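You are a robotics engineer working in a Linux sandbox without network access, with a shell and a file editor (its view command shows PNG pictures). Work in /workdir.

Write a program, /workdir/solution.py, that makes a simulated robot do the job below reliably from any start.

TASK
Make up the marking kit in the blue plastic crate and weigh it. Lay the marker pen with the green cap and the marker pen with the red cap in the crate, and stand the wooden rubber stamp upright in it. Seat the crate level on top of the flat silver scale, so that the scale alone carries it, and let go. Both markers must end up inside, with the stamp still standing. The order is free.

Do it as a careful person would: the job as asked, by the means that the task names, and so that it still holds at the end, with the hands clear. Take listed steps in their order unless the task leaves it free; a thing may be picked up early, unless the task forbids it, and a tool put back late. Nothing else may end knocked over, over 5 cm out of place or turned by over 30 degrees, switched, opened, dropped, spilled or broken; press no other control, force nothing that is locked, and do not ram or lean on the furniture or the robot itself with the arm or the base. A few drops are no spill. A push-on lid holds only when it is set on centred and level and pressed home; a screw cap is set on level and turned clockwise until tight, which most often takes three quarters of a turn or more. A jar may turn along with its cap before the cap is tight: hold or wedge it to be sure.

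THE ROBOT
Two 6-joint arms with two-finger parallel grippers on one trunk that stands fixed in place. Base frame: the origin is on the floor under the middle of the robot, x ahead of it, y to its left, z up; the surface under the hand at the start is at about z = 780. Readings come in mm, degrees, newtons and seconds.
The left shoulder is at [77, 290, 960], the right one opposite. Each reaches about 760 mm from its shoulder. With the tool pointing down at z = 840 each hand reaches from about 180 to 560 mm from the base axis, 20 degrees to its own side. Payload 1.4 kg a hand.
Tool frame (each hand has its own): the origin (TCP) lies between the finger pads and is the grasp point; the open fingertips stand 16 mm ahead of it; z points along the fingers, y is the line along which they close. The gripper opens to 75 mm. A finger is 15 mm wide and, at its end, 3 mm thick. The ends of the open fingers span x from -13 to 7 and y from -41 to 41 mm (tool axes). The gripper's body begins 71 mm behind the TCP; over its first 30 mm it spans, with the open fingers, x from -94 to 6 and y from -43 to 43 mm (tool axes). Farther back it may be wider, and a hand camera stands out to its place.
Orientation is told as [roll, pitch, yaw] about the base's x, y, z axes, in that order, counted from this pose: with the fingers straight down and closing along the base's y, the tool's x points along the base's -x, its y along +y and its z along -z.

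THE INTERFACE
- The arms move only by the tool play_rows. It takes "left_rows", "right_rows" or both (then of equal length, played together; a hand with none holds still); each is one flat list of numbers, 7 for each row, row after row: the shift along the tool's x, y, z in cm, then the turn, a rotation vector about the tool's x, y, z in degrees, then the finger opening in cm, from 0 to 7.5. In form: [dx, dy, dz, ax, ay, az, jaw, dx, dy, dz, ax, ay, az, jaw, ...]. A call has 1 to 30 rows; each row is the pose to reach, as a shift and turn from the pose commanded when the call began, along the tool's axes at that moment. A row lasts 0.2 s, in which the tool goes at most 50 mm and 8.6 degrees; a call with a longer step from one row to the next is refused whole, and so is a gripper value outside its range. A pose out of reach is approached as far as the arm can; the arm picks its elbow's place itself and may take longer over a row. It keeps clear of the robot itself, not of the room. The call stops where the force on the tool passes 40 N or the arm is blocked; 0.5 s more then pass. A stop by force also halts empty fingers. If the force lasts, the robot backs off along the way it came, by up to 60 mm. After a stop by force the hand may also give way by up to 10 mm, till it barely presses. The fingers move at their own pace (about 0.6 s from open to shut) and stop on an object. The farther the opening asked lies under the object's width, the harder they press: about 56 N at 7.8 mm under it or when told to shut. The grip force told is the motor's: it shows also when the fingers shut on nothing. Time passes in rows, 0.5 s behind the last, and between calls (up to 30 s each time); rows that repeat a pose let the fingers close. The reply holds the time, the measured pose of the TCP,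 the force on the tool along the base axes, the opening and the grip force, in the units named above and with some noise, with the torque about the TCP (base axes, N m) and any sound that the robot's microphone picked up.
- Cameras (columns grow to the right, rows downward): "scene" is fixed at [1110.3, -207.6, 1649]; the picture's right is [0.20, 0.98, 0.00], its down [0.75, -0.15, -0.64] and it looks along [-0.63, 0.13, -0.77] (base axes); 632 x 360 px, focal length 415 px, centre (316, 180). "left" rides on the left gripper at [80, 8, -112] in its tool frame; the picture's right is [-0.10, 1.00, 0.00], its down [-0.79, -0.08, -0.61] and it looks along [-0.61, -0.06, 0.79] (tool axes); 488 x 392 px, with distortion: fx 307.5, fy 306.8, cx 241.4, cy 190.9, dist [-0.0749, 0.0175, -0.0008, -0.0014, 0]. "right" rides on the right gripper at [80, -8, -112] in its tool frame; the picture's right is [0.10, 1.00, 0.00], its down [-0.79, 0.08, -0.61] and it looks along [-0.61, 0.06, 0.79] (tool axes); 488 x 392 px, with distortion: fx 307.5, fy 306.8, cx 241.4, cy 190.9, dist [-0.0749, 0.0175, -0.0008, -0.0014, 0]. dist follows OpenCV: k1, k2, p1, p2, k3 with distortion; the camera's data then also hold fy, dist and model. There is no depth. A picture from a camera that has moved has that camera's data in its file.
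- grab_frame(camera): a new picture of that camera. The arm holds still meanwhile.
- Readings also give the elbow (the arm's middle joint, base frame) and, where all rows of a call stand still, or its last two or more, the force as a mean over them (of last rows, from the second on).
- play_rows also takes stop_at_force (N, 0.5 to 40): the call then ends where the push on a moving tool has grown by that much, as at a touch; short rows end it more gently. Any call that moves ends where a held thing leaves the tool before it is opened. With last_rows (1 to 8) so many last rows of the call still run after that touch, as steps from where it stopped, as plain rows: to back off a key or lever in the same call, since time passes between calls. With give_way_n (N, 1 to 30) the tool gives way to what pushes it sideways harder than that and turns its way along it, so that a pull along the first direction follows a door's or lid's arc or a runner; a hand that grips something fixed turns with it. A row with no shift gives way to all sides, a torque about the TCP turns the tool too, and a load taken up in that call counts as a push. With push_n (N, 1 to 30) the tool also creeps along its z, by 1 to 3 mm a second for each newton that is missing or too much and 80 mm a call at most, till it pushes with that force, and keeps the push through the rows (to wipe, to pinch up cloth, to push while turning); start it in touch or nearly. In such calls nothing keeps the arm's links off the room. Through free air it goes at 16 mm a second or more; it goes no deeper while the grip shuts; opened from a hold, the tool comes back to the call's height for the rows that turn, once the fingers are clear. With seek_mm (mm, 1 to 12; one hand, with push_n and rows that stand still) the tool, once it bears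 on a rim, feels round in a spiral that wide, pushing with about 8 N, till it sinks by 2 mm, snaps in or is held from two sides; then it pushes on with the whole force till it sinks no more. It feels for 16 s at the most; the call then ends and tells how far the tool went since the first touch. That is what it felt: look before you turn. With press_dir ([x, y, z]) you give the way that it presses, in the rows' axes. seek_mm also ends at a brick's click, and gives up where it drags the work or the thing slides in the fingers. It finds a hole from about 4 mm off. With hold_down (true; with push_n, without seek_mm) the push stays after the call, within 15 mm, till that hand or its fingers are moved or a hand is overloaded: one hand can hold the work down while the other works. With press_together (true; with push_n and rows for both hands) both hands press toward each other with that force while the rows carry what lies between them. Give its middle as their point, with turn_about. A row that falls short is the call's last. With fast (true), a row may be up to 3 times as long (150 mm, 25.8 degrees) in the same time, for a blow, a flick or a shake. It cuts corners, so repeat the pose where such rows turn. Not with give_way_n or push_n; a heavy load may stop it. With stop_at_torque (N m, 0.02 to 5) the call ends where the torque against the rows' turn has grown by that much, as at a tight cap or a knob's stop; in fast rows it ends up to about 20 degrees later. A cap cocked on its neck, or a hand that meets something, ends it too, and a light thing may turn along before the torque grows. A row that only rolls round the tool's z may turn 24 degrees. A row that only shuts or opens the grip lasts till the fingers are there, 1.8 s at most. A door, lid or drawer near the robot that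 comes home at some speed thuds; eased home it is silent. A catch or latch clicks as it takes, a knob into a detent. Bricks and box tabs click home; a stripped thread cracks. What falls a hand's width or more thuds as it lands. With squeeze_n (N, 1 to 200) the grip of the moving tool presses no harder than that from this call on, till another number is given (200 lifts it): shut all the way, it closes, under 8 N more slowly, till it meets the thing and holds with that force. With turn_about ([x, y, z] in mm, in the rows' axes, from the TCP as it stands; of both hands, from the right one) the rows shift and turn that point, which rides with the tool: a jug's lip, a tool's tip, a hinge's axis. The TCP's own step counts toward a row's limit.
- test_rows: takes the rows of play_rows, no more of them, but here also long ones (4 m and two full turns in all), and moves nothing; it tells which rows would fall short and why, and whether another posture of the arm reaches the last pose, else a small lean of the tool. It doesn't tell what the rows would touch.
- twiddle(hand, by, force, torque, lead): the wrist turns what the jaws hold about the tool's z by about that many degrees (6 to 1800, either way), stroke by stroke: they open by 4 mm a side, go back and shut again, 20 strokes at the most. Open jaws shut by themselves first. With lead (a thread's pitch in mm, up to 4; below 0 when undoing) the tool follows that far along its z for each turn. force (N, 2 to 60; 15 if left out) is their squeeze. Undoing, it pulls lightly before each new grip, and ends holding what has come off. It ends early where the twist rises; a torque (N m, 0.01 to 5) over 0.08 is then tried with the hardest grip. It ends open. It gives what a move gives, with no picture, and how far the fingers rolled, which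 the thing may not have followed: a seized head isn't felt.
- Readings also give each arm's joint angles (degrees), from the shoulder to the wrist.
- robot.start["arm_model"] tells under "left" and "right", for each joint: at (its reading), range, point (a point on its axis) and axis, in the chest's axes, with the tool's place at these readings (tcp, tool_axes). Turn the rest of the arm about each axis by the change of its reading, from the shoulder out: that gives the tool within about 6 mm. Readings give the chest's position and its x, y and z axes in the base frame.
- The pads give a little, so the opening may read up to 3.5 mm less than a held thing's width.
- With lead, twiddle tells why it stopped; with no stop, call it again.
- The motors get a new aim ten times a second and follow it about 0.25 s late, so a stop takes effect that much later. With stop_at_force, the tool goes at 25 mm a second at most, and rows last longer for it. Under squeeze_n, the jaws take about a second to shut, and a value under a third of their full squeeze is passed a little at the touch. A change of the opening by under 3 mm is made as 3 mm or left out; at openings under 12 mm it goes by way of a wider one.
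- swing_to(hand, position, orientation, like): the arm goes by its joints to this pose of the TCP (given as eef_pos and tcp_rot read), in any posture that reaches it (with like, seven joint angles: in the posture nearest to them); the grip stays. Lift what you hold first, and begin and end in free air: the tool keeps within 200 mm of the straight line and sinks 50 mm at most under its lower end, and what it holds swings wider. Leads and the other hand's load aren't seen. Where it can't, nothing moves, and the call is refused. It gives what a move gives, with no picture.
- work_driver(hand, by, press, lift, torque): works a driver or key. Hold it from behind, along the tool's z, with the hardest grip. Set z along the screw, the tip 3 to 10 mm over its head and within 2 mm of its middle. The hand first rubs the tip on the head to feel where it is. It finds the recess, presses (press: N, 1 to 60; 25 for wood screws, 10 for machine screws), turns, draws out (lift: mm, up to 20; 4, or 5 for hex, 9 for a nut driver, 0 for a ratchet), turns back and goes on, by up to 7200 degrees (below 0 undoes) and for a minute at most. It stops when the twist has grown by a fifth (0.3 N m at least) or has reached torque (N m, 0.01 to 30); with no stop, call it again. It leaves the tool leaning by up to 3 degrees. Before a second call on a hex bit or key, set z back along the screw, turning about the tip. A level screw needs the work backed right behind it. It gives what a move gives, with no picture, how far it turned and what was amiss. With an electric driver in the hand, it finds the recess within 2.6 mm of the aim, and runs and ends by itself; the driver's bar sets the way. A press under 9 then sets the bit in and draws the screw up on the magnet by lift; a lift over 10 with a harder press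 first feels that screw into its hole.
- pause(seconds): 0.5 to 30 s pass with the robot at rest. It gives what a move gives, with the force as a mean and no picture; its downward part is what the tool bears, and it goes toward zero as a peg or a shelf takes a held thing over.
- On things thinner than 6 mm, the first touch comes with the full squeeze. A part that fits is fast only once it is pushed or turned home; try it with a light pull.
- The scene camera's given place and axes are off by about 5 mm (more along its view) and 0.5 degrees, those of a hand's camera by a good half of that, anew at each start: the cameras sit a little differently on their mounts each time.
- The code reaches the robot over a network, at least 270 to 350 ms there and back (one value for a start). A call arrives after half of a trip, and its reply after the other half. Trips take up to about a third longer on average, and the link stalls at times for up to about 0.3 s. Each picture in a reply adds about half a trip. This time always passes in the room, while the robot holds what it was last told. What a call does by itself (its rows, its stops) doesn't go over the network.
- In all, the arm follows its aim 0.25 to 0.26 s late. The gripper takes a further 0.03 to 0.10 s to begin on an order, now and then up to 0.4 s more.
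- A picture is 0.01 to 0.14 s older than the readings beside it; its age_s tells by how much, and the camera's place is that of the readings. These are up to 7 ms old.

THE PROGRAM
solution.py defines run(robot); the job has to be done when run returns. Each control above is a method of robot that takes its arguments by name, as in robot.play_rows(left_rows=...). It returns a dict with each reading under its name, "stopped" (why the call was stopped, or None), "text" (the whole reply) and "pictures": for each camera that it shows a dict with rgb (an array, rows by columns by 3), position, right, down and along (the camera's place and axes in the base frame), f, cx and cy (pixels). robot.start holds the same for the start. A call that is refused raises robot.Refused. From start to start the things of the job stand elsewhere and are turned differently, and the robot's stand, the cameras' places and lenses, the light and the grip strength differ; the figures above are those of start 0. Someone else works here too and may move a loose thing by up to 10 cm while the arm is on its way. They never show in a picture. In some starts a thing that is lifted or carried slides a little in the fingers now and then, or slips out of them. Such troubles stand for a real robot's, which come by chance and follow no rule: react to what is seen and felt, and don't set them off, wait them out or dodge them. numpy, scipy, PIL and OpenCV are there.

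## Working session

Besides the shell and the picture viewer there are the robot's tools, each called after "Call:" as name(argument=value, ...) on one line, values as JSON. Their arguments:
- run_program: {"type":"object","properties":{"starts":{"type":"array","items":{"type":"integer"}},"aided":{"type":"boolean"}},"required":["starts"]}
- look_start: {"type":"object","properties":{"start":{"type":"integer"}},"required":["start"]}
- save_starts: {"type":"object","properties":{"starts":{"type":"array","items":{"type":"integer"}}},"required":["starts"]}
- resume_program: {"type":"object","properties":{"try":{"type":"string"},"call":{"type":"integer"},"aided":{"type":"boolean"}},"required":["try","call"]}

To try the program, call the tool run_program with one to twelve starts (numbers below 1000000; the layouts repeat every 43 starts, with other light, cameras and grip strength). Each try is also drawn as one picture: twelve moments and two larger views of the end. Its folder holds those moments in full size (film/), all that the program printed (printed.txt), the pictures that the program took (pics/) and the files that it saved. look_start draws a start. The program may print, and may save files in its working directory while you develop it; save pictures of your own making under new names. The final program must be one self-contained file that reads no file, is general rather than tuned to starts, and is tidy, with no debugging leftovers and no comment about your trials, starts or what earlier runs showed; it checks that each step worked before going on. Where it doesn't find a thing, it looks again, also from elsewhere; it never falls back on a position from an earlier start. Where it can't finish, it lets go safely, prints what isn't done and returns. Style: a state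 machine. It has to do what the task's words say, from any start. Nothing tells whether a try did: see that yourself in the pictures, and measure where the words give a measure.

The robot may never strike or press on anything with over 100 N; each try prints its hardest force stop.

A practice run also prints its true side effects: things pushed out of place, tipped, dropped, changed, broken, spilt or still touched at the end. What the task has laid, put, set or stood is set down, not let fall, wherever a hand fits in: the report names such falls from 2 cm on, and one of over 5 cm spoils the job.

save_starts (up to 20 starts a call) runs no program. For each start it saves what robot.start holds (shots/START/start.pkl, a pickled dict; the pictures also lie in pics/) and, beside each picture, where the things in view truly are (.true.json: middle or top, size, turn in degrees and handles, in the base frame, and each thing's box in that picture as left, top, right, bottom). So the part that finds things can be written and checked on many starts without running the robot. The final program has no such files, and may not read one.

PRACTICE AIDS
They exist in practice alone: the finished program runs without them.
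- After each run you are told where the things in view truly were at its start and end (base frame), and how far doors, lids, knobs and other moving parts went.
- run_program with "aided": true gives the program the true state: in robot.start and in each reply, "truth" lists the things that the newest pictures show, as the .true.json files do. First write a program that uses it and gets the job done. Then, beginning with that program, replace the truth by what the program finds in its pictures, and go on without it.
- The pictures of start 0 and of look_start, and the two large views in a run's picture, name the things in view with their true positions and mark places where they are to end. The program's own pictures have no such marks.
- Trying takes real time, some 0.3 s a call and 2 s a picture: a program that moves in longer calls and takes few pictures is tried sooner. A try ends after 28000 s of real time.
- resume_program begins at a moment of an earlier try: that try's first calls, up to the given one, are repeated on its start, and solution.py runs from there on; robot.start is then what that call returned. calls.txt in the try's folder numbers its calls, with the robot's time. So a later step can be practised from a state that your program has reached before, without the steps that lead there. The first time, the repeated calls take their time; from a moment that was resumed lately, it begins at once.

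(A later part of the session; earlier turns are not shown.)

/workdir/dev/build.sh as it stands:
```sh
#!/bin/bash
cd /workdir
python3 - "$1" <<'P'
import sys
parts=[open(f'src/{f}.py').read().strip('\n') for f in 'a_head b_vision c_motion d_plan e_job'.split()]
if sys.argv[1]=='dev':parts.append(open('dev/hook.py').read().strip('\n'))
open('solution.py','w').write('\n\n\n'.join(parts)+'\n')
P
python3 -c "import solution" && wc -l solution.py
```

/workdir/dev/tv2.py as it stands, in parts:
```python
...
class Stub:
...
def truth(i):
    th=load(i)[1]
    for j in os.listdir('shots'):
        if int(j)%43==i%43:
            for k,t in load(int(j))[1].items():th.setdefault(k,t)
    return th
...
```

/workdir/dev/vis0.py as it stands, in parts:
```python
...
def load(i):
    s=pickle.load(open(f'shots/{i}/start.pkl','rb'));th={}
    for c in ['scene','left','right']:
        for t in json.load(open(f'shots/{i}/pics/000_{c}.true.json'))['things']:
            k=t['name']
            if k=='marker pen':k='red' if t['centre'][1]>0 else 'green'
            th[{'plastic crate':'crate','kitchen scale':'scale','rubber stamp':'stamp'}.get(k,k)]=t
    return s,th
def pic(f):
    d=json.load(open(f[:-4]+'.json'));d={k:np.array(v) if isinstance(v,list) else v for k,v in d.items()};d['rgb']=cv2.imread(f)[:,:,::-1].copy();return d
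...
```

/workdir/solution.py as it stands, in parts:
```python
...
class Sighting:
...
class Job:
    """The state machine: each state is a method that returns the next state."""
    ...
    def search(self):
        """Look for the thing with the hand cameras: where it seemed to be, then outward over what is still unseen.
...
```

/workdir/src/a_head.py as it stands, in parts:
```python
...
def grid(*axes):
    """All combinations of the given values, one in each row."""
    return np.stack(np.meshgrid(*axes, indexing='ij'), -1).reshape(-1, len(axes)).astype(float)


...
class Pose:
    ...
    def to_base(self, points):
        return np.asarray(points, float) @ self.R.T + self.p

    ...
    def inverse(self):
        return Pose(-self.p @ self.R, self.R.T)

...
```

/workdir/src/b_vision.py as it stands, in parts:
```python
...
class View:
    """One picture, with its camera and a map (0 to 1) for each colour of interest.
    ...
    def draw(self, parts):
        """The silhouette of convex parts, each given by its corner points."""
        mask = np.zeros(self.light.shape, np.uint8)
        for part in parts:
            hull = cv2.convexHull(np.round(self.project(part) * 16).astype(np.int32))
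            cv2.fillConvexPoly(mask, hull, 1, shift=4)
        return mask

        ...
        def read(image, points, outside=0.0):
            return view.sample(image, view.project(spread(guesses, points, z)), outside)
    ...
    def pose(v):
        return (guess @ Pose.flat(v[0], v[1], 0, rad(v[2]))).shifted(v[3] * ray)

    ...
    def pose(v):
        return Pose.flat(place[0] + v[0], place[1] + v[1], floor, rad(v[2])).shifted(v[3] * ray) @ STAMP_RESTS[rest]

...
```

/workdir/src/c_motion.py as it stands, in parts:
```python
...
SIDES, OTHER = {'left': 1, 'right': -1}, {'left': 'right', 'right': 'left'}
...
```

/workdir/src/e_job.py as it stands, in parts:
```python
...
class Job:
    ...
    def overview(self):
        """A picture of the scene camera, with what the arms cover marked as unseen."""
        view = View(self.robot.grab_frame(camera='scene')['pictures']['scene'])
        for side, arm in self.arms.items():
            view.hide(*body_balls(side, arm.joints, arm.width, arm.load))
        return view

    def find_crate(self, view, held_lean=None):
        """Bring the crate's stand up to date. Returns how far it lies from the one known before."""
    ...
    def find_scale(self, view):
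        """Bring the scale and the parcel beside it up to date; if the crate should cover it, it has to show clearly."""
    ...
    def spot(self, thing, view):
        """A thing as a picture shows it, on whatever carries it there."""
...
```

Call:
run_program(starts=[1001,518,35,33,86], aided=true)

```text
start 1001: the program ran to its end; ended at 323 s after 150 calls; force stops 0; side effects: none; picture: runs/039_start1001/film.png
truly, at the start (base frame, mm): marker pen middle [405.0, -338.0, 789.0], turned -173.0 degrees; route crate top [697.0, 50.0, 792.0], turned 1.0 degrees; marker pen middle [717.0, 279.0, 789.0], turned -11.0 degrees; rubber stamp middle [461.0, 352.0, 819.0], turned 126.0 degrees; plastic crate middle [697.0, 50.0, 865.0], turned 1.0 degrees; kitchen scale middle [666.0, -293.0, 789.0], turned 82.0 degrees
truly, at the end (base frame, mm): marker pen middle [706.0, -184.0, 818.0], turned -30.0 degrees; route crate top [654.0, -278.0, 810.0], turned -1.0 degrees; marker pen middle [552.0, -325.0, 819.0], turned -119.0 degrees; rubber stamp middle [740.0, -161.0, 849.0], turned 179.0 degrees; plastic crate middle [654.0, -278.0, 883.0], turned -1.0 degrees; kitchen scale middle [666.0, -293.0, 789.0], turned 82.0 degrees
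truly, parts that move: kitchen scale tare button slides from 0 (shut) to 2 (open) mm: 2 at the start, 2 to 2 on the way, 2 at the end
Done: the packed crate is seated on the scale.
calls 150 pics 42 clock 322.5 setbacks 0

start 518: the program ran to its end; ended at 345 s after 158 calls; force stops 0; side effects: none; picture: runs/039_start518/film.png
truly, at the start (base frame, mm): marker pen middle [405.0, -177.0, 789.0], turned -104.0 degrees; route crate top [560.0, 190.0, 792.0], turned 0.0 degrees; marker pen middle [600.0, 420.0, 789.0], turned 0.0 degrees; rubber stamp middle [486.0, 388.0, 819.0], turned 3.0 degrees; plastic crate middle [560.0, 190.0, 865.0], turned 0.0 degrees; kitchen scale middle [591.0, -108.0, 789.0], turned -82.0 degrees; kitchen scale tare button middle [511.0, -188.0, 799.0], slid to -0.0 (shut 0.0, open 2.0)
truly, at the end (base frame, mm): marker pen middle [593.0, -75.0, 818.0], turned -153.0 degrees; route crate top [586.0, -83.0, 810.0], turned -1.0 degrees; marker pen middle [467.0, -132.0, 820.0], turned -107.0 degrees; rubber stamp middle [550.0, -51.0, 849.0], turned -16.0 degrees; plastic crate middle [586.0, -83.0, 883.0], turned -1.0 degrees; kitchen scale middle [591.0, -108.0, 789.0], turned -82.0 degrees
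truly, parts that move: kitchen scale tare button slides from 0 (shut) to 2 (open) mm: -0 at the start, -0 to 2 on the way, 2 at the end; print key slides from 0 (shut) to 3 (open) mm: -0 at the start, -0 to -0 on the way, -0 at the end; printer lid turns from 0 (shut) to 105 (open) degrees: -0 at the start, -0 to -0 on the way, -0 at the end
Setback in pick: the left arm was stopped: stopped in row 6 (left hand): the held thing left the tool; the commanded pose is now the measured one
Done: the packed crate is seated on the scale.
calls 158 pics 41 clock 344.0 setbacks 1

start 35: the program ran to its end; ended at 381 s after 173 calls; force stops 0; side effects: none; picture: runs/039_start35/film.png
truly, at the start (base frame, mm): marker pen middle [406.0, -339.0, 789.0], turned 34.0 degrees; route crate top [725.0, -83.0, 792.0], turned 178.0 degrees; marker pen middle [748.0, 194.0, 789.0], turned 34.0 degrees; rubber stamp middle [534.0, 125.0, 819.0], turned 49.0 degrees; plastic crate middle [725.0, -83.0, 865.0], turned 178.0 degrees; kitchen scale middle [747.0, -408.0, 789.0], turned -85.0 degrees
truly, at the end (base frame, mm): marker pen middle [673.0, -293.0, 819.0], turned 10.0 degrees; route crate top [726.0, -381.0, 810.0], turned 179.0 degrees; marker pen middle [597.0, -405.0, 819.0], turned -73.0 degrees; rubber stamp middle [672.0, -267.0, 849.0], turned -170.0 degrees; plastic crate middle [726.0, -381.0, 883.0], turned 179.0 degrees; kitchen scale middle [747.0, -408.0, 789.0], turned -86.0 degrees
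truly, parts that move: kitchen scale tare button slides from 0 (shut) to 2 (open) mm: -0 at the start, -0 to 2 on the way, 2 at the end; printer lid turns from 0 (shut) to 105 (open) degrees: -0 at the start, -0 to -0 on the way, -0 at the end
Done: the packed crate is seated on the scale.
calls 173 pics 46 clock 380.5 setbacks 0

start 33: the program ran to its end; ended at 265 s after 125 calls; force stops 0; side effects: none; picture: runs/039_start33/film.png
truly, at the start (base frame, mm): marker pen middle [354.0, -177.0, 789.0], turned 61.0 degrees; route crate top [510.0, 57.0, 792.0], turned 0.0 degrees; marker pen middle [652.0, 305.0, 789.0], turned -41.0 degrees; rubber stamp middle [436.0, 396.0, 819.0], turned 34.0 degrees; plastic crate middle [510.0, 57.0, 865.0], turned 0.0 degrees; kitchen scale middle [551.0, -248.0, 789.0], turned 4.0 degrees
truly, at the end (base frame, mm): marker pen middle [508.0, -237.0, 818.0], turned -59.0 degrees; route crate top [555.0, -215.0, 810.0], turned 0.0 degrees; marker pen middle [424.0, -271.0, 820.0], turned -103.0 degrees; rubber stamp middle [572.0, -211.0, 849.0], turned 35.0 degrees; plastic crate middle [555.0, -215.0, 883.0], turned 0.0 degrees; kitchen scale middle [551.0, -248.0, 789.0], turned 4.0 degrees
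truly, parts that move: print key slides from 0 (shut) to 3 (open) mm: -0 at the start, -0 to -0 on the way, -0 at the end; printer lid turns from 0 (shut) to 105 (open) degrees: -0 at the start, -0 to -0 on the way, -0 at the end; kitchen scale tare button slides from 0 (shut) to 2 (open) mm: -0 at the start, -0 to -0 on the way, -0 at the end
Done: the packed crate is seated on the scale.
calls 125 pics 35 clock 263.9 setbacks 0

start 86: the program ran to its end; ended at 312 s after 147 calls; force stops 0; side effects: none; picture: runs/039_start86/film.png
truly, at the start (base frame, mm): marker pen middle [373.0, -314.0, 789.0], turned 159.0 degrees; route crate top [616.0, -50.0, 792.0], turned 0.0 degrees; marker pen middle [564.0, 260.0, 789.0], turned -67.0 degrees; rubber stamp middle [397.0, 147.0, 819.0], turned -112.0 degrees; plastic crate middle [616.0, -50.0, 865.0], turned 0.0 degrees; kitchen scale middle [610.0, -350.0, 789.0], turned -92.0 degrees; kitchen scale tare button middle [517.0, -414.0, 799.0], slid to -0.0 (shut 0.0, open 2.0)
truly, at the end (base frame, mm): marker pen middle [600.0, -352.0, 819.0], turned -46.0 degrees; route crate top [596.0, -325.0, 810.0], turned 0.0 degrees; marker pen middle [498.0, -311.0, 819.0], turned -70.0 degrees; rubber stamp middle [656.0, -249.0, 849.0], turned 34.0 degrees; plastic crate middle [596.0, -325.0, 883.0], turned 0.0 degrees; kitchen scale middle [610.0, -350.0, 789.0], turned -92.0 degrees
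truly, parts that move: kitchen scale tare button slides from 0 (shut) to 2 (open) mm: -0 at the start, -0 to 2 on the way, 2 at the end; print key slides from 0 (shut) to 3 (open) mm: -0 at the start, -0 to -0 on the way, -0 at the end; printer lid turns from 0 (shut) to 105 (open) degrees: -0 at the start, -0 to -0 on the way, -0 at the end
Done: the packed crate is seated on the scale.
calls 147 pics 41 clock 311.3 setbacks 0
```

```bash
cd /workdir; for d in runs/039*; do echo $d; awk '/^search/{p=1;print;next} /^[a-z]/{p=0} p&&/spot/' $d/log.txt | cut -c1-120; done
cat >> solution.py <<'E'

_search=Job.search
_blind=[1]
_choose=Job.choose
def choose(self):
    if _blind:
        _blind.pop();self.thing=self.things[0];keep=self.spot
        self.spot=lambda t,v:Sighting()
        try:self.search()
        except Setback as e:print('blind search:',e,self.robot.n)
        del self.spot
        for t in self.things:t.tries=99
        return self.finish
    return _choose(self)
Job.choose=choose
E
```

```text
runs/039_start1001
search #6 t=10 green
   spot green 0.45 [402 -343 787] yaw -171 up 1.0 err [-3 -5] 2 | true [405 -338 789] tilt 0
   spot green 0.95 [395 -344 782] yaw -173 up 1.0 err [-10 -6] -0 | true [405 -338 789] tilt 0
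search #146 t=307 stamp
   spot stamp 0.87 [740 -163 810] yaw 4 up 1.0 IN err [0 -2] 5 | true [740 -161 849] tilt 0
runs/039_start33
search #6 t=10 stamp
   spot stamp 0.59 [431 378 780] yaw 30 up 1.0 err [-5 -18] -4 | true [436 396 819] tilt 0
   spot stamp 0.94 [432 380 780] yaw 32 up 1.0 err [-4 -16] -2 | true [436 396 819] tilt 0
runs/039_start35
search #6 t=10 green
   spot green 0.91 [409 -336 791] yaw 32 up 1.0 err [3 3] -2 | true [406 -339 789] tilt 0
runs/039_start518
search #6 t=10 stamp
   spot stamp 0.80 [482 394 780] yaw -177 up 1.0 err [-4 6] -0 | true [486 388 819] tilt 0
runs/039_start86
search #6 t=11 stamp
   spot stamp 0.61 [394 155 780] yaw 61 up 1.0 err [-3 8] -7 | true [397 147 819] tilt 0
   spot stamp 0.90 [395 148 780] yaw 63 up 1.0 err [-2 1] -5 | true [397 147 819] tilt 0
```

Call:
run_program(starts=[518,33,35,3,20,9], aided=true)

```text
start 518: the program ran to its end; ended at 193 s after 75 calls; force stops 0; side effects: none; picture: runs/040_start518/film.png
truly, at the start (base frame, mm): marker pen middle [405.0, -177.0, 789.0], turned -104.0 degrees; route crate top [560.0, 190.0, 792.0], turned 0.0 degrees; marker pen middle [600.0, 420.0, 789.0], turned 0.0 degrees; rubber stamp middle [486.0, 388.0, 819.0], turned 3.0 degrees; plastic crate middle [560.0, 190.0, 865.0], turned 0.0 degrees; kitchen scale middle [591.0, -108.0, 789.0], turned -82.0 degrees; kitchen scale tare button middle [511.0, -188.0, 799.0], slid to -0.0 (shut 0.0, open 2.0)
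truly, at the end (base frame, mm): marker pen middle [405.0, -177.0, 789.0], turned -104.0 degrees; route crate top [560.0, 190.0, 792.0], turned 0.0 degrees; marker pen middle [600.0, 420.0, 789.0], turned 0.0 degrees; rubber stamp middle [486.0, 388.0, 819.0], turned 3.0 degrees; plastic crate middle [560.0, 190.0, 865.0], turned 0.0 degrees; kitchen scale middle [591.0, -108.0, 789.0], turned -82.0 degrees
truly, parts that move: kitchen scale tare button slides from 0 (shut) to 2 (open) mm: -0 at the start, -0 to -0 on the way, -0 at the end; print key slides from 0 (shut) to 3 (open) mm: -0 at the start, -0 to -0 on the way, -0 at the end; printer lid turns from 0 (shut) to 105 (open) degrees: -0 at the start, -0 to -0 on the way, -0 at the end; left charging contact slides from 0 (shut) to 2 (open) mm: -0 at the start, -0 to -0 on the way, -0 at the end
blind search: the green marker is not to be found 73
Not done: the green marker is not in the crate as it should be; the red marker is not in the crate as it should be; the stamp is not in the crate as it should be; the crate is not seated on the scale
calls 75 pics 28 clock 192.4 setbacks 0

start 33: the program ran to its end; ended at 156 s after 64 calls; force stops 0; side effects: none; picture: runs/040_start33/film.png
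truly, at the start (base frame, mm): marker pen middle [354.0, -177.0, 789.0], turned 61.0 degrees; route crate top [510.0, 57.0, 792.0], turned 0.0 degrees; marker pen middle [652.0, 305.0, 789.0], turned -41.0 degrees; rubber stamp middle [436.0, 396.0, 819.0], turned 34.0 degrees; plastic crate middle [510.0, 57.0, 865.0], turned 0.0 degrees; kitchen scale middle [551.0, -248.0, 789.0], turned 4.0 degrees
truly, at the end (base frame, mm): marker pen middle [354.0, -177.0, 789.0], turned 61.0 degrees; route crate top [510.0, 57.0, 792.0], turned 0.0 degrees; marker pen middle [652.0, 305.0, 789.0], turned -41.0 degrees; rubber stamp middle [436.0, 396.0, 819.0], turned 34.0 degrees; plastic crate middle [510.0, 57.0, 865.0], turned 0.0 degrees; kitchen scale middle [551.0, -248.0, 789.0], turned 4.0 degrees
truly, parts that move: kitchen scale tare button slides from 0 (shut) to 2 (open) mm: -0 at the start, -0 to -0 on the way, -0 at the end; print key slides from 0 (shut) to 3 (open) mm: -0 at the start, -0 to -0 on the way, -0 at the end; printer lid turns from 0 (shut) to 105 (open) degrees: -0 at the start, -0 to -0 on the way, -0 at the end; right charging contact slides from 0 (shut) to 2 (open) mm: -0 at the start, -0 to -0 on the way, -0 at the end; left charging contact slides from 0 (shut) to 2 (open) mm: -0 at the start, -0 to -0 on the way, -0 at the end
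blind search: the green marker is not to be found 62
Not done: the green marker is not in the crate as it should be; the red marker is not in the crate as it should be; the stamp is not in the crate as it should be; the crate is not seated on the scale
calls 64 pics 27 clock 155.4 setbacks 0

start 35: the program ran to its end; ended at 158 s after 61 calls; force stops 0; side effects: none; picture: runs/040_start35/film.png
truly, at the start (base frame, mm): marker pen middle [406.0, -339.0, 789.0], turned 34.0 degrees; route crate top [725.0, -83.0, 792.0], turned 178.0 degrees; marker pen middle [748.0, 194.0, 789.0], turned 34.0 degrees; rubber stamp middle [534.0, 125.0, 819.0], turned 49.0 degrees; plastic crate middle [725.0, -83.0, 865.0], turned 178.0 degrees; kitchen scale middle [747.0, -408.0, 789.0], turned -85.0 degrees
truly, at the end (base frame, mm): marker pen middle [406.0, -339.0, 789.0], turned 34.0 degrees; route crate top [725.0, -83.0, 792.0], turned 178.0 degrees; marker pen middle [748.0, 194.0, 789.0], turned 34.0 degrees; rubber stamp middle [534.0, 125.0, 819.0], turned 49.0 degrees; plastic crate middle [725.0, -83.0, 865.0], turned 178.0 degrees; kitchen scale middle [747.0, -408.0, 789.0], turned -85.0 degrees
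truly, parts that move: kitchen scale tare button slides from 0 (shut) to 2 (open) mm: -0 at the start, -0 to -0 on the way, -0 at the end; printer lid turns from 0 (shut) to 105 (open) degrees: -0 at the start, -0 to -0 on the way, -0 at the end; right charging contact slides from 0 (shut) to 2 (open) mm: -0 at the start, -0 to -0 on the way, -0 at the end; left charging contact slides from 0 (shut) to 2 (open) mm: -0 at the start, -0 to -0 on the way, -0 at the end; print key slides from 0 (shut) to 3 (open) mm: -0 at the start, -0 to -0 on the way, -0 at the end
blind search: the green marker is not to be found 59
Not done: the green marker is not in the crate as it should be; the red marker is not in the crate as it should be; the stamp is not in the crate as it should be; the crate is not seated on the scale
calls 61 pics 24 clock 158.2 setbacks 0

start 3: the program ran to its end; ended at 138 s after 62 calls; force stops 0; side effects: none; picture: runs/040_start3/film.png
truly, at the start (base frame, mm): marker pen middle [423.0, -257.0, 789.0], turned -44.0 degrees; route crate top [576.0, 2.0, 792.0], turned 0.0 degrees; marker pen middle [772.0, 311.0, 789.0], turned -79.0 degrees; rubber stamp middle [426.0, 348.0, 819.0], turned 111.0 degrees; plastic crate middle [576.0, 2.0, 865.0], turned 0.0 degrees; kitchen scale middle [671.0, -290.0, 789.0], turned 89.0 degrees
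truly, at the end (base frame, mm): marker pen middle [423.0, -257.0, 789.0], turned -44.0 degrees; route crate top [576.0, 2.0, 792.0], turned 0.0 degrees; marker pen middle [772.0, 311.0, 789.0], turned -79.0 degrees; rubber stamp middle [426.0, 348.0, 819.0], turned 111.0 degrees; plastic crate middle [576.0, 2.0, 865.0], turned 0.0 degrees; kitchen scale middle [671.0, -290.0, 789.0], turned 89.0 degrees
truly, parts that move: kitchen scale tare button slides from 0 (shut) to 2 (open) mm: -0 at the start, -0 to -0 on the way, -0 at the end; print key slides from 0 (shut) to 3 (open) mm: -0 at the start, -0 to -0 on the way, -0 at the end; printer lid turns from 0 (shut) to 105 (open) degrees: -0 at the start, -0 to -0 on the way, -0 at the end; right charging contact slides from 0 (shut) to 2 (open) mm: -0 at the start, -0 to -0 on the way, -0 at the end; left charging contact slides from 0 (shut) to 2 (open) mm: -0 at the start, -0 to -0 on the way, -0 at the end
blind search: the green marker is not to be found 60
Not done: the green marker is not in the crate as it should be; the red marker is not in the crate as it should be; the stamp is not in the crate as it should be; the crate is not seated on the scale
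calls 62 pics 26 clock 138.0 setbacks 0

start 20: the program ran to its end; ended at 181 s after 74 calls; force stops 0; side effects: none; picture: runs/040_start20/film.png
truly, at the start (base frame, mm): marker pen middle [409.0, -160.0, 789.0], turned 85.0 degrees; route crate top [583.0, 110.0, 792.0], turned 177.0 degrees; marker pen middle [600.0, 323.0, 789.0], turned 0.0 degrees; rubber stamp middle [431.0, 402.0, 819.0], turned -149.0 degrees; plastic crate middle [583.0, 110.0, 865.0], turned 177.0 degrees; kitchen scale middle [560.0, -177.0, 789.0], turned 90.0 degrees; kitchen scale tare button middle [650.0, -109.0, 799.0], slid to -0.0 (shut 0.0, open 2.0)
truly, at the end (base frame, mm): marker pen middle [409.0, -160.0, 789.0], turned 85.0 degrees; route crate top [583.0, 110.0, 792.0], turned 177.0 degrees; marker pen middle [600.0, 323.0, 789.0], turned 0.0 degrees; rubber stamp middle [431.0, 402.0, 819.0], turned -149.0 degrees; plastic crate middle [583.0, 110.0, 865.0], turned 177.0 degrees; kitchen scale middle [560.0, -177.0, 789.0], turned 90.0 degrees
truly, parts that move: kitchen scale tare button slides from 0 (shut) to 2 (open) mm: -0 at the start, -0 to -0 on the way, -0 at the end; print key slides from 0 (shut) to 3 (open) mm: -0 at the start, -0 to -0 on the way, -0 at the end; printer lid turns from 0 (shut) to 105 (open) degrees: -0 at the start, -0 to -0 on the way, -0 at the end; right charging contact slides from 0 (shut) to 2 (open) mm: -0 at the start, -0 to -0 on the way, -0 at the end; void key slides from 0 (shut) to 3 (open) mm: -0 at the start, -0 to -0 on the way, -0 at the end; close batch key slides from 0 (shut) to 3 (open) mm: -0 at the start, -0 to -0 on the way, -0 at the end; left charging contact slides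 from 0 (shut) to 2 (open) mm: -0 at the start, -0 to -0 on the way, -0 at the end
blind search: the green marker is not to be found 72
Not done: the green marker is not in the crate as it should be; the red marker is not in the crate as it should be; the stamp is not in the crate as it should be; the crate is not seated on the scale
calls 74 pics 26 clock 180.8 setbacks 0

start 9: the program ran to its end; ended at 195 s after 74 calls; force stops 0; side effects: none; picture: runs/040_start9/film.png
truly, at the start (base frame, mm): marker pen middle [380.0, -239.0, 789.0], turned -68.0 degrees; route crate top [560.0, 102.0, 792.0], turned 0.0 degrees; marker pen middle [600.0, 332.0, 789.0], turned 0.0 degrees; rubber stamp middle [561.0, 410.0, 819.0], turned -91.0 degrees; plastic crate middle [560.0, 102.0, 865.0], turned 0.0 degrees; kitchen scale middle [665.0, -215.0, 789.0], turned 84.0 degrees
truly, at the end (base frame, mm): marker pen middle [380.0, -239.0, 789.0], turned -68.0 degrees; route crate top [560.0, 102.0, 792.0], turned 0.0 degrees; marker pen middle [600.0, 332.0, 789.0], turned 0.0 degrees; rubber stamp middle [561.0, 410.0, 819.0], turned -91.0 degrees; plastic crate middle [560.0, 102.0, 865.0], turned 0.0 degrees; kitchen scale middle [665.0, -215.0, 789.0], turned 84.0 degrees
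truly, parts that move: kitchen scale tare button slides from 0 (shut) to 2 (open) mm: -0 at the start, -0 to -0 on the way, -0 at the end; print key slides from 0 (shut) to 3 (open) mm: -0 at the start, -0 to -0 on the way, -0 at the end; printer lid turns from 0 (shut) to 105 (open) degrees: -0 at the start, -0 to -0 on the way, -0 at the end; left charging contact slides from 0 (shut) to 2 (open) mm: -0 at the start, -0 to -0 on the way, -0 at the end; void key slides from 0 (shut) to 3 (open) mm: -0 at the start, -0 to -0 on the way, -0 at the end; close batch key slides from 0 (shut) to 3 (open) mm: -0 at the start, -0 to -0 on the way, -0 at the end
blind search: the green marker is not to be found 72
Not done: the green marker is not in the crate as it should be; the red marker is not in the crate as it should be; the stamp is not in the crate as it should be; the crate is not seated on the scale
calls 74 pics 27 clock 194.8 setbacks 0
```

```bash
cd /workdir; cat > dev/t19.py <<'E'
import sys
exec(open('dev/tv2.py').read().split("if __name__")[0])
def run1(d):
    i=int(d.split('start')[-1]);s=load(i)[0];th=truth(i);job=Job(Stub(s));v=job.overview();job.find_crate(v);job.find_scale(v)
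    out=[];good=[]
    for f in sorted(glob.glob(d+'/pics/*.png')):
        if 'scene' in f or '/000' in f:continue
        side='left' if 'left' in f else 'right';v=View(pic(f))
        ax=np.array([[-.1*SIDES[side],1,0],[-.79,-.08*SIDES[side],-.61],[-.61,-.06*SIDES[side],.79]]).T
        tool=v.pose@Pose(np.array([80,8*SIDES[side],-112.]),Rotation.from_matrix(ax).as_matrix()).inverse()
        finger=np.vstack([grid([-9,8],[-1.5,5],[17]),grid([-45,6],[-1.5,30],[-60])])+[0,37.5,0]
        v.hidden=v.draw([tool.to_base(p) for p in [finger,finger*[1,-1,1],grid([-95,6],[-68,68],[-59,-110])]])
        for t in job.things:
            seen=job.spot(t,v)
            if seen.pose is None:continue
            e=np.linalg.norm(seen.pose.p[:2]-th[t.name]['centre'][:2])
            (out if e>70 else good).append((os.path.basename(f)[:5],t.name,round(float(seen.score),2),'SURE'*bool(seen.score>t.sure_score),int(e),*seen.pose.p[:2].astype(int).tolist()))
    return d,out,good
if __name__=='__main__':
    for d,o,g in Pool(2).map(run1,sys.argv[1:]):print(d,'true sightings',len(g),'sure',sum(bool(x[3]) for x in g),'\n  false:',o)
E
time python dev/t19.py runs/040*
```

```text
runs/040_start20 true sightings 15 sure 11 
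  false: [('026_r', 'green', 0.31, '', 136, 423, -296)]
runs/040_start3 true sightings 11 sure 9 
  false: [('025_r', 'red', 0.27, '', 101, 718, 224), ('029_r', 'green', 0.39, '', 102, 480, -341), ('052_l', 'red', 0.45, '', 91, 773, 219), ('075_l', 'red', 0.38, '', 91, 729, 392)]
runs/040_start33 true sightings 16 sure 12 
  false: [('048_r', 'red', 0.41, '', 106, 693, 207), ('054_l', 'stamp', 0.57, '', 1081, 1114, -446), ('073_l', 'red', 0.29, '', 107, 544, 300)]
runs/040_start35 true sightings 13 sure 10 
  false: [('012_r', 'green', 0.58, 'SURE', 82, 473, -292), ('049_l', 'green', 0.33, '', 70, 429, -272), ('069_l', 'stamp', 0.32, '', 345, 641, 453)]
runs/040_start518 true sightings 16 sure 12 
  false: [('015_r', 'green', 0.43, '', 93, 356, -256), ('032_l', 'green', 0.37, '', 81, 484, -159), ('089_l', 'red', 0.54, 'SURE', 86, 685, 432), ('093_l', 'red', 0.32, '', 132, 468, 400)]
runs/040_start9 true sightings 14 sure 12 
  false: []
real	0m24.267s
user	0m45.497s
sys	0m0.319s
```

```bash
cd /workdir; dev/build.sh; awk 'length>120' solution.py; grep -c "dev hook" solution.py; cp -r src dev/src_v041; cp solution.py dev/solution_v041_clean.py
```

```text
1768 solution.py
0
```

Call:
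run_program(starts=[7000,7001,7002,7003,7004,7005,7006,7007,7008,7009,7010,7011])

```text
start 7000: the program ran to its end; ended at 336 s after 148 calls; force stops 0; side effects: none; picture: runs/041_start7000/film.png
truly, at the start (base frame, mm): marker pen middle [390.0, -199.0, 789.0], turned -90.0 degrees; route crate top [560.0, 71.0, 792.0], turned 0.0 degrees; marker pen middle [651.0, 284.0, 789.0], turned 148.0 degrees; rubber stamp middle [404.0, 285.0, 819.0], turned 89.0 degrees; plastic crate middle [560.0, 71.0, 865.0], turned 0.0 degrees; kitchen scale middle [569.0, -236.0, 789.0], turned 103.0 degrees; kitchen scale tare button middle [642.0, -150.0, 799.0], slid to -0.0 (shut 0.0, open 2.0)
truly, at the end (base frame, mm): marker pen middle [567.0, -94.0, 818.0], turned -180.0 degrees; route crate top [574.0, -203.0, 810.0], turned -1.0 degrees; marker pen middle [564.0, -77.0, 818.0], turned 179.0 degrees; rubber stamp middle [482.0, -279.0, 849.0], turned 74.0 degrees; plastic crate middle [573.0, -203.0, 883.0], turned -1.0 degrees; kitchen scale middle [569.0, -236.0, 789.0], turned 103.0 degrees
truly, parts that move: kitchen scale tare button slides from 0 (shut) to 2 (open) mm: -0 at the start, -0 to 2 on the way, 2 at the end; print key slides from 0 (shut) to 3 (open) mm: -0 at the start, -0 to -0 on the way, -0 at the end; printer lid turns from 0 (shut) to 105 (open) degrees: -0 at the start, -0 to -0 on the way, -0 at the end
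Setback in pick: the left arm was stopped: stopped in row 6 (left hand): the held thing left the tool; the commanded pose is now the measured one
Done: the packed crate is seated on the scale.

start 7001: the program ran to its end; ended at 430 s after 196 calls; force stops 0; side effects: none; picture: runs/041_start7001/film.png
truly, at the start (base frame, mm): marker pen middle [406.0, -339.0, 789.0], turned 34.0 degrees; route crate top [725.0, -83.0, 792.0], turned 178.0 degrees; marker pen middle [748.0, 194.0, 789.0], turned 34.0 degrees; rubber stamp middle [534.0, 125.0, 819.0], turned 49.0 degrees; plastic crate middle [725.0, -83.0, 865.0], turned 178.0 degrees; kitchen scale middle [747.0, -408.0, 789.0], turned -85.0 degrees
truly, at the end (base frame, mm): marker pen middle [711.0, -387.0, 819.0], turned -62.0 degrees; route crate top [723.0, -376.0, 810.0], turned 178.0 degrees; marker pen middle [614.0, -400.0, 819.0], turned -105.0 degrees; rubber stamp middle [773.0, -332.0, 849.0], turned -1.0 degrees; plastic crate middle [723.0, -375.0, 883.0], turned 178.0 degrees; kitchen scale middle [747.0, -408.0, 789.0], turned -86.0 degrees
truly, parts that move: kitchen scale tare button slides from 0 (shut) to 2 (open) mm: -0 at the start, -0 to 2 on the way, 2 at the end; printer lid turns from 0 (shut) to 105 (open) degrees: -0 at the start, -0 to -0 on the way, -0 at the end
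Done: the packed crate is seated on the scale.

start 7002: the program ran to its end; ended at 250 s after 120 calls; force stops 0; side effects: none; picture: runs/041_start7002/film.png
truly, at the start (base frame, mm): marker pen middle [336.0, -295.0, 789.0], turned 77.0 degrees; route crate top [510.0, 58.0, 792.0], turned 0.0 degrees; marker pen middle [553.0, 237.0, 789.0], turned -178.0 degrees; rubber stamp middle [354.0, 390.0, 819.0], turned -91.0 degrees; plastic crate middle [510.0, 58.0, 865.0], turned 0.0 degrees; kitchen scale middle [522.0, -229.0, 789.0], turned -81.0 degrees; kitchen scale tare button middle [443.0, -310.0, 799.0], slid to -0.0 (shut 0.0, open 2.0)
truly, at the end (base frame, mm): marker pen middle [521.0, -216.0, 818.0], turned 141.0 degrees; marker pen middle [426.0, -242.0, 820.0], turned 106.0 degrees; rubber stamp middle [545.0, -183.0, 849.0], turned 43.0 degrees; plastic crate middle [528.0, -215.0, 883.0], turned 1.0 degrees; kitchen scale middle [522.0, -229.0, 789.0], turned -81.0 degrees
truly, parts that move: kitchen scale tare button slides from 0 (shut) to 2 (open) mm: -0 at the start, -0 to -0 on the way, -0 at the end; print key slides from 0 (shut) to 3 (open) mm: -0 at the start, -0 to -0 on the way, -0 at the end
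Done: the packed crate is seated on the scale.

start 7003: the program ran to its end; ended at 332 s after 156 calls; force stops 0; side effects: none; picture: runs/041_start7003/film.png
truly, at the start (base frame, mm): marker pen middle [341.0, -336.0, 789.0], turned 122.0 degrees; route crate top [574.0, -50.0, 792.0], turned 0.0 degrees; marker pen middle [627.0, 177.0, 789.0], turned -170.0 degrees; rubber stamp middle [504.0, 247.0, 819.0], turned -29.0 degrees; plastic crate middle [574.0, -50.0, 865.0], turned 0.0 degrees; kitchen scale middle [610.0, -364.0, 789.0], turned 100.0 degrees
truly, at the end (base frame, mm): marker pen middle [612.0, -311.0, 818.0], turned -43.0 degrees; route crate top [598.0, -324.0, 810.0], turned -1.0 degrees; marker pen middle [498.0, -387.0, 819.0], turned 89.0 degrees; rubber stamp middle [661.0, -243.0, 849.0], turned 19.0 degrees; plastic crate middle [598.0, -324.0, 883.0], turned -1.0 degrees; kitchen scale middle [610.0, -364.0, 789.0], turned 100.0 degrees
truly, parts that move: kitchen scale tare button slides from 0 (shut) to 2 (open) mm: -0 at the start, -0 to -0 on the way, -0 at the end
Setback in raise_crate: the right arm was stopped: stopped in row 14 (right hand): the held thing left the tool; the commanded pose is now the measured one
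Done: the packed crate is seated on the scale.

start 7004: the program ran to its end; ended at 291 s after 138 calls; force stops 0; side effects: none; picture: runs/041_start7004/film.png
truly, at the start (base frame, mm): marker pen middle [369.0, -361.0, 789.0], turned -45.0 degrees; route crate top [573.0, 0.0, 792.0], turned 0.0 degrees; marker pen middle [564.0, 303.0, 789.0], turned -102.0 degrees; rubber stamp middle [385.0, 207.0, 819.0], turned 155.0 degrees; plastic crate middle [573.0, 0.0, 865.0], turned 0.0 degrees; kitchen scale middle [594.0, -284.0, 789.0], turned -85.0 degrees; kitchen scale tare button middle [510.0, -360.0, 799.0], slid to -0.0 (shut 0.0, open 2.0)
truly, at the end (base frame, mm): marker pen middle [595.0, -282.0, 818.0], turned 134.0 degrees; route crate top [591.0, -270.0, 810.0], turned 0.0 degrees; marker pen middle [495.0, -256.0, 819.0], turned 74.0 degrees; rubber stamp middle [659.0, -223.0, 849.0], turned -165.0 degrees; plastic crate middle [591.0, -270.0, 883.0], turned 0.0 degrees; kitchen scale middle [594.0, -284.0, 789.0], turned -85.0 degrees
truly, parts that move: kitchen scale tare button slides from 0 (shut) to 2 (open) mm: -0 at the start, -0 to 2 on the way, 2 at the end
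Done: the packed crate is seated on the scale.

start 7005: the program ran to its end; ended at 312 s after 151 calls; force stops 0; side effects: none; picture: runs/041_start7005/film.png
truly, at the start (base frame, mm): marker pen middle [388.0, -378.0, 789.0], turned -138.0 degrees; route crate top [669.0, -50.0, 792.0], turned 0.0 degrees; marker pen middle [664.0, 145.0, 789.0], turned -8.0 degrees; rubber stamp middle [694.0, 205.0, 819.0], turned 169.0 degrees; plastic crate middle [669.0, -50.0, 865.0], turned 0.0 degrees; kitchen scale middle [683.0, -359.0, 789.0], turned -11.0 degrees
truly, at the end (base frame, mm): marker pen middle [677.0, -333.0, 818.0], turned -41.0 degrees; route crate top [663.0, -338.0, 810.0], turned -2.0 degrees; marker pen middle [524.0, -261.0, 818.0], turned -124.0 degrees; rubber stamp middle [703.0, -221.0, 849.0], turned 178.0 degrees; plastic crate middle [663.0, -338.0, 883.0], turned -2.0 degrees; kitchen scale middle [683.0, -359.0, 789.0], turned -11.0 degrees
truly, parts that move: kitchen scale tare button slides from 0 (shut) to 2 (open) mm: -0 at the start, -0 to -0 on the way, -0 at the end
Done: the packed crate is seated on the scale.

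start 7006: the program ran to its end; ended at 241 s after 113 calls; force stops 0; side effects: none; picture: runs/041_start7006/film.png
truly, at the start (base frame, mm): marker pen middle [379.0, -322.0, 789.0], turned -81.0 degrees; route crate top [560.0, 71.0, 792.0], turned 0.0 degrees; marker pen middle [600.0, 301.0, 789.0], turned 0.0 degrees; rubber stamp middle [406.0, 422.0, 819.0], turned -173.0 degrees; plastic crate middle [560.0, 71.0, 865.0], turned 0.0 degrees; kitchen scale middle [559.0, -251.0, 789.0], turned 84.0 degrees; kitchen scale tare button middle [655.0, -192.0, 799.0], slid to -0.0 (shut 0.0, open 2.0)
truly, at the end (base frame, mm): marker pen middle [577.0, -194.0, 818.0], turned -31.0 degrees; route crate top [556.0, -208.0, 810.0], turned 0.0 degrees; marker pen middle [432.0, -259.0, 819.0], turned -107.0 degrees; rubber stamp middle [621.0, -130.0, 849.0], turned 170.0 degrees; plastic crate middle [556.0, -208.0, 883.0], turned 0.0 degrees; kitchen scale middle [559.0, -251.0, 789.0], turned 84.0 degrees
truly, parts that move: kitchen scale tare button slides from 0 (shut) to 2 (open) mm: -0 at the start, -0 to -0 on the way, -0 at the end; print key slides from 0 (shut) to 3 (open) mm: -0 at the start, -0 to -0 on the way, -0 at the end; printer lid turns from 0 (shut) to 105 (open) degrees: -0 at the start, -0 to -0 on the way, -0 at the end
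Done: the packed crate is seated on the scale.

start 7007: the program ran to its end; ended at 301 s after 144 calls; force stops 0; side effects: none; picture: runs/041_start7007/film.png
truly, at the start (base frame, mm): marker pen middle [393.0, -417.0, 789.0], turned -68.0 degrees; route crate top [582.0, -129.0, 792.0], turned -169.0 degrees; marker pen middle [626.0, 189.0, 789.0], turned 138.0 degrees; rubber stamp middle [380.0, 231.0, 819.0], turned -64.0 degrees; plastic crate middle [582.0, -129.0, 865.0], turned -169.0 degrees; kitchen scale middle [575.0, -441.0, 789.0], turned 92.0 degrees; kitchen scale tare button middle [663.0, -370.0, 799.0], slid to -0.0 (shut 0.0, open 2.0)
truly, at the end (base frame, mm): marker pen middle [582.0, -438.0, 819.0], turned -60.0 degrees; marker pen middle [491.0, -436.0, 819.0], turned 89.0 degrees; rubber stamp middle [626.0, -363.0, 849.0], turned -5.0 degrees; plastic crate middle [574.0, -411.0, 883.0], turned 179.0 degrees; kitchen scale middle [575.0, -441.0, 789.0], turned 92.0 degrees
truly, parts that move: kitchen scale tare button slides from 0 (shut) to 2 (open) mm: -0 at the start, -0 to 2 on the way, 2 at the end
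Done: the packed crate is seated on the scale.

start 7008: the program ran to its end; ended at 560 s after 240 calls; force stops 0; side effects: none; picture: runs/041_start7008/film.png
truly, at the start (base frame, mm): marker pen middle [300.0, -169.0, 789.0], turned 151.0 degrees; route crate top [588.0, 50.0, 792.0], turned 0.0 degrees; marker pen middle [746.0, 359.0, 789.0], turned 128.0 degrees; rubber stamp middle [473.0, 248.0, 819.0], turned -164.0 degrees; plastic crate middle [588.0, 50.0, 865.0], turned 0.0 degrees; kitchen scale middle [674.0, -263.0, 789.0], turned -75.0 degrees; kitchen scale tare button middle [605.0, -353.0, 799.0], slid to -0.0 (shut 0.0, open 2.0)
truly, at the end (base frame, mm): marker pen middle [663.0, -232.0, 818.0], turned -22.0 degrees; route crate top [659.0, -230.0, 810.0], turned 0.0 degrees; marker pen middle [539.0, -241.0, 818.0], turned 103.0 degrees; rubber stamp middle [644.0, -139.0, 849.0], turned 46.0 degrees; plastic crate middle [659.0, -230.0, 883.0], turned 0.0 degrees; kitchen scale middle [674.0, -263.0, 789.0], turned -75.0 degrees
truly, parts that move: kitchen scale tare button slides from 0 (shut) to 2 (open) mm: -0 at the start, -0 to -0 on the way, -0 at the end; print key slides from 0 (shut) to 3 (open) mm: -0 at the start, -0 to -0 on the way, -0 at the end; printer lid turns from 0 (shut) to 105 (open) degrees: -0 at the start, -0 to -0 on the way, -0 at the end
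Setback in pick: the fingers did not get the red marker (0 mm)
Setback in pick: the left arm was stopped: stopped in row 3 (left hand): the held thing left the tool; the commanded pose is now the measured one
Setback in pick: the fingers did not get the red marker (0 mm)
Setback in pick: the fingers did not get the red marker (0 mm)
Done: the packed crate is seated on the scale.

start 7009: the program ran to its end; ended at 276 s after 139 calls; force stops 0; side effects: none; picture: runs/041_start7009/film.png
truly, at the start (base frame, mm): marker pen middle [373.0, -314.0, 789.0], turned 159.0 degrees; route crate top [616.0, -50.0, 792.0], turned 0.0 degrees; marker pen middle [564.0, 260.0, 789.0], turned -67.0 degrees; rubber stamp middle [397.0, 147.0, 819.0], turned -112.0 degrees; plastic crate middle [616.0, -50.0, 865.0], turned 0.0 degrees; kitchen scale middle [610.0, -350.0, 789.0], turned -92.0 degrees; kitchen scale tare button middle [517.0, -414.0, 799.0], slid to -0.0 (shut 0.0, open 2.0)
truly, at the end (base frame, mm): marker pen middle [590.0, -343.0, 819.0], turned -48.0 degrees; route crate top [607.0, -338.0, 810.0], turned -1.0 degrees; marker pen middle [477.0, -303.0, 820.0], turned -55.0 degrees; rubber stamp middle [633.0, -245.0, 849.0], turned 32.0 degrees; plastic crate middle [607.0, -338.0, 883.0], turned -1.0 degrees; kitchen scale middle [610.0, -350.0, 789.0], turned -92.0 degrees
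truly, parts that move: kitchen scale tare button slides from 0 (shut) to 2 (open) mm: -0 at the start, -0 to -0 on the way, -0 at the end
Done: the packed crate is seated on the scale.

start 7010: the program ran to its end; ended at 280 s after 130 calls; force stops 0; side effects: none; picture: runs/041_start7010/film.png
truly, at the start (base frame, mm): marker pen middle [407.0, -358.0, 789.0], turned 91.0 degrees; route crate top [589.0, -1.0, 792.0], turned -175.0 degrees; marker pen middle [603.0, 206.0, 789.0], turned 12.0 degrees; rubber stamp middle [383.0, 258.0, 819.0], turned 69.0 degrees; plastic crate middle [589.0, -1.0, 865.0], turned -175.0 degrees; kitchen scale middle [560.0, -312.0, 789.0], turned -179.0 degrees; kitchen scale tare button middle [490.0, -224.0, 799.0], slid to -0.0 (shut 0.0, open 2.0)
truly, at the end (base frame, mm): marker pen middle [539.0, -213.0, 818.0], turned 116.0 degrees; route crate top [552.0, -282.0, 810.0], turned 179.0 degrees; marker pen middle [445.0, -334.0, 820.0], turned -78.0 degrees; rubber stamp middle [585.0, -201.0, 849.0], turned -10.0 degrees; plastic crate middle [553.0, -282.0, 883.0], turned 179.0 degrees; kitchen scale middle [568.0, -329.0, 789.0], turned -171.0 degrees
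truly, parts that move: kitchen scale tare button slides from 0 (shut) to 2 (open) mm: -0 at the start, -0 to -0 on the way, -0 at the end; left charging contact slides from 0 (shut) to 2 (open) mm: -0 at the start, -0 to -0 on the way, -0 at the end; print key slides from 0 (shut) to 3 (open) mm: -0 at the start, -0 to -0 on the way, -0 at the end
Done: the packed crate is seated on the scale.

start 7011: the program ran to its end; ended at 319 s after 146 calls; force stops 0; side effects: none; picture: runs/041_start7011/film.png
truly, at the start (base frame, mm): marker pen middle [405.0, -177.0, 789.0], turned -104.0 degrees; route crate top [560.0, 190.0, 792.0], turned 0.0 degrees; marker pen middle [600.0, 420.0, 789.0], turned 0.0 degrees; rubber stamp middle [486.0, 388.0, 819.0], turned 3.0 degrees; plastic crate middle [560.0, 190.0, 865.0], turned 0.0 degrees; kitchen scale middle [591.0, -108.0, 789.0], turned -82.0 degrees; kitchen scale tare button middle [511.0, -187.0, 799.0], slid to -0.0 (shut 0.0, open 2.0)
truly, at the end (base frame, mm): marker pen middle [600.0, 15.0, 820.0], turned -21.0 degrees; route crate top [590.0, -86.0, 810.0], turned 0.0 degrees; marker pen middle [453.0, -121.0, 818.0], turned -105.0 degrees; rubber stamp middle [653.0, 32.0, 849.0], turned 0.0 degrees; plastic crate middle [590.0, -86.0, 883.0], turned 0.0 degrees; kitchen scale middle [591.0, -108.0, 789.0], turned -82.0 degrees
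truly, parts that move: kitchen scale tare button slides from 0 (shut) to 2 (open) mm: -0 at the start, -0 to -0 on the way, -0 at the end; print key slides from 0 (shut) to 3 (open) mm: -0 at the start, -0 to -0 on the way, -0 at the end; printer lid turns from 0 (shut) to 105 (open) degrees: -0 at the start, -0 to -0 on the way, -0 at the end
Done: the packed crate is seated on the scale.
```

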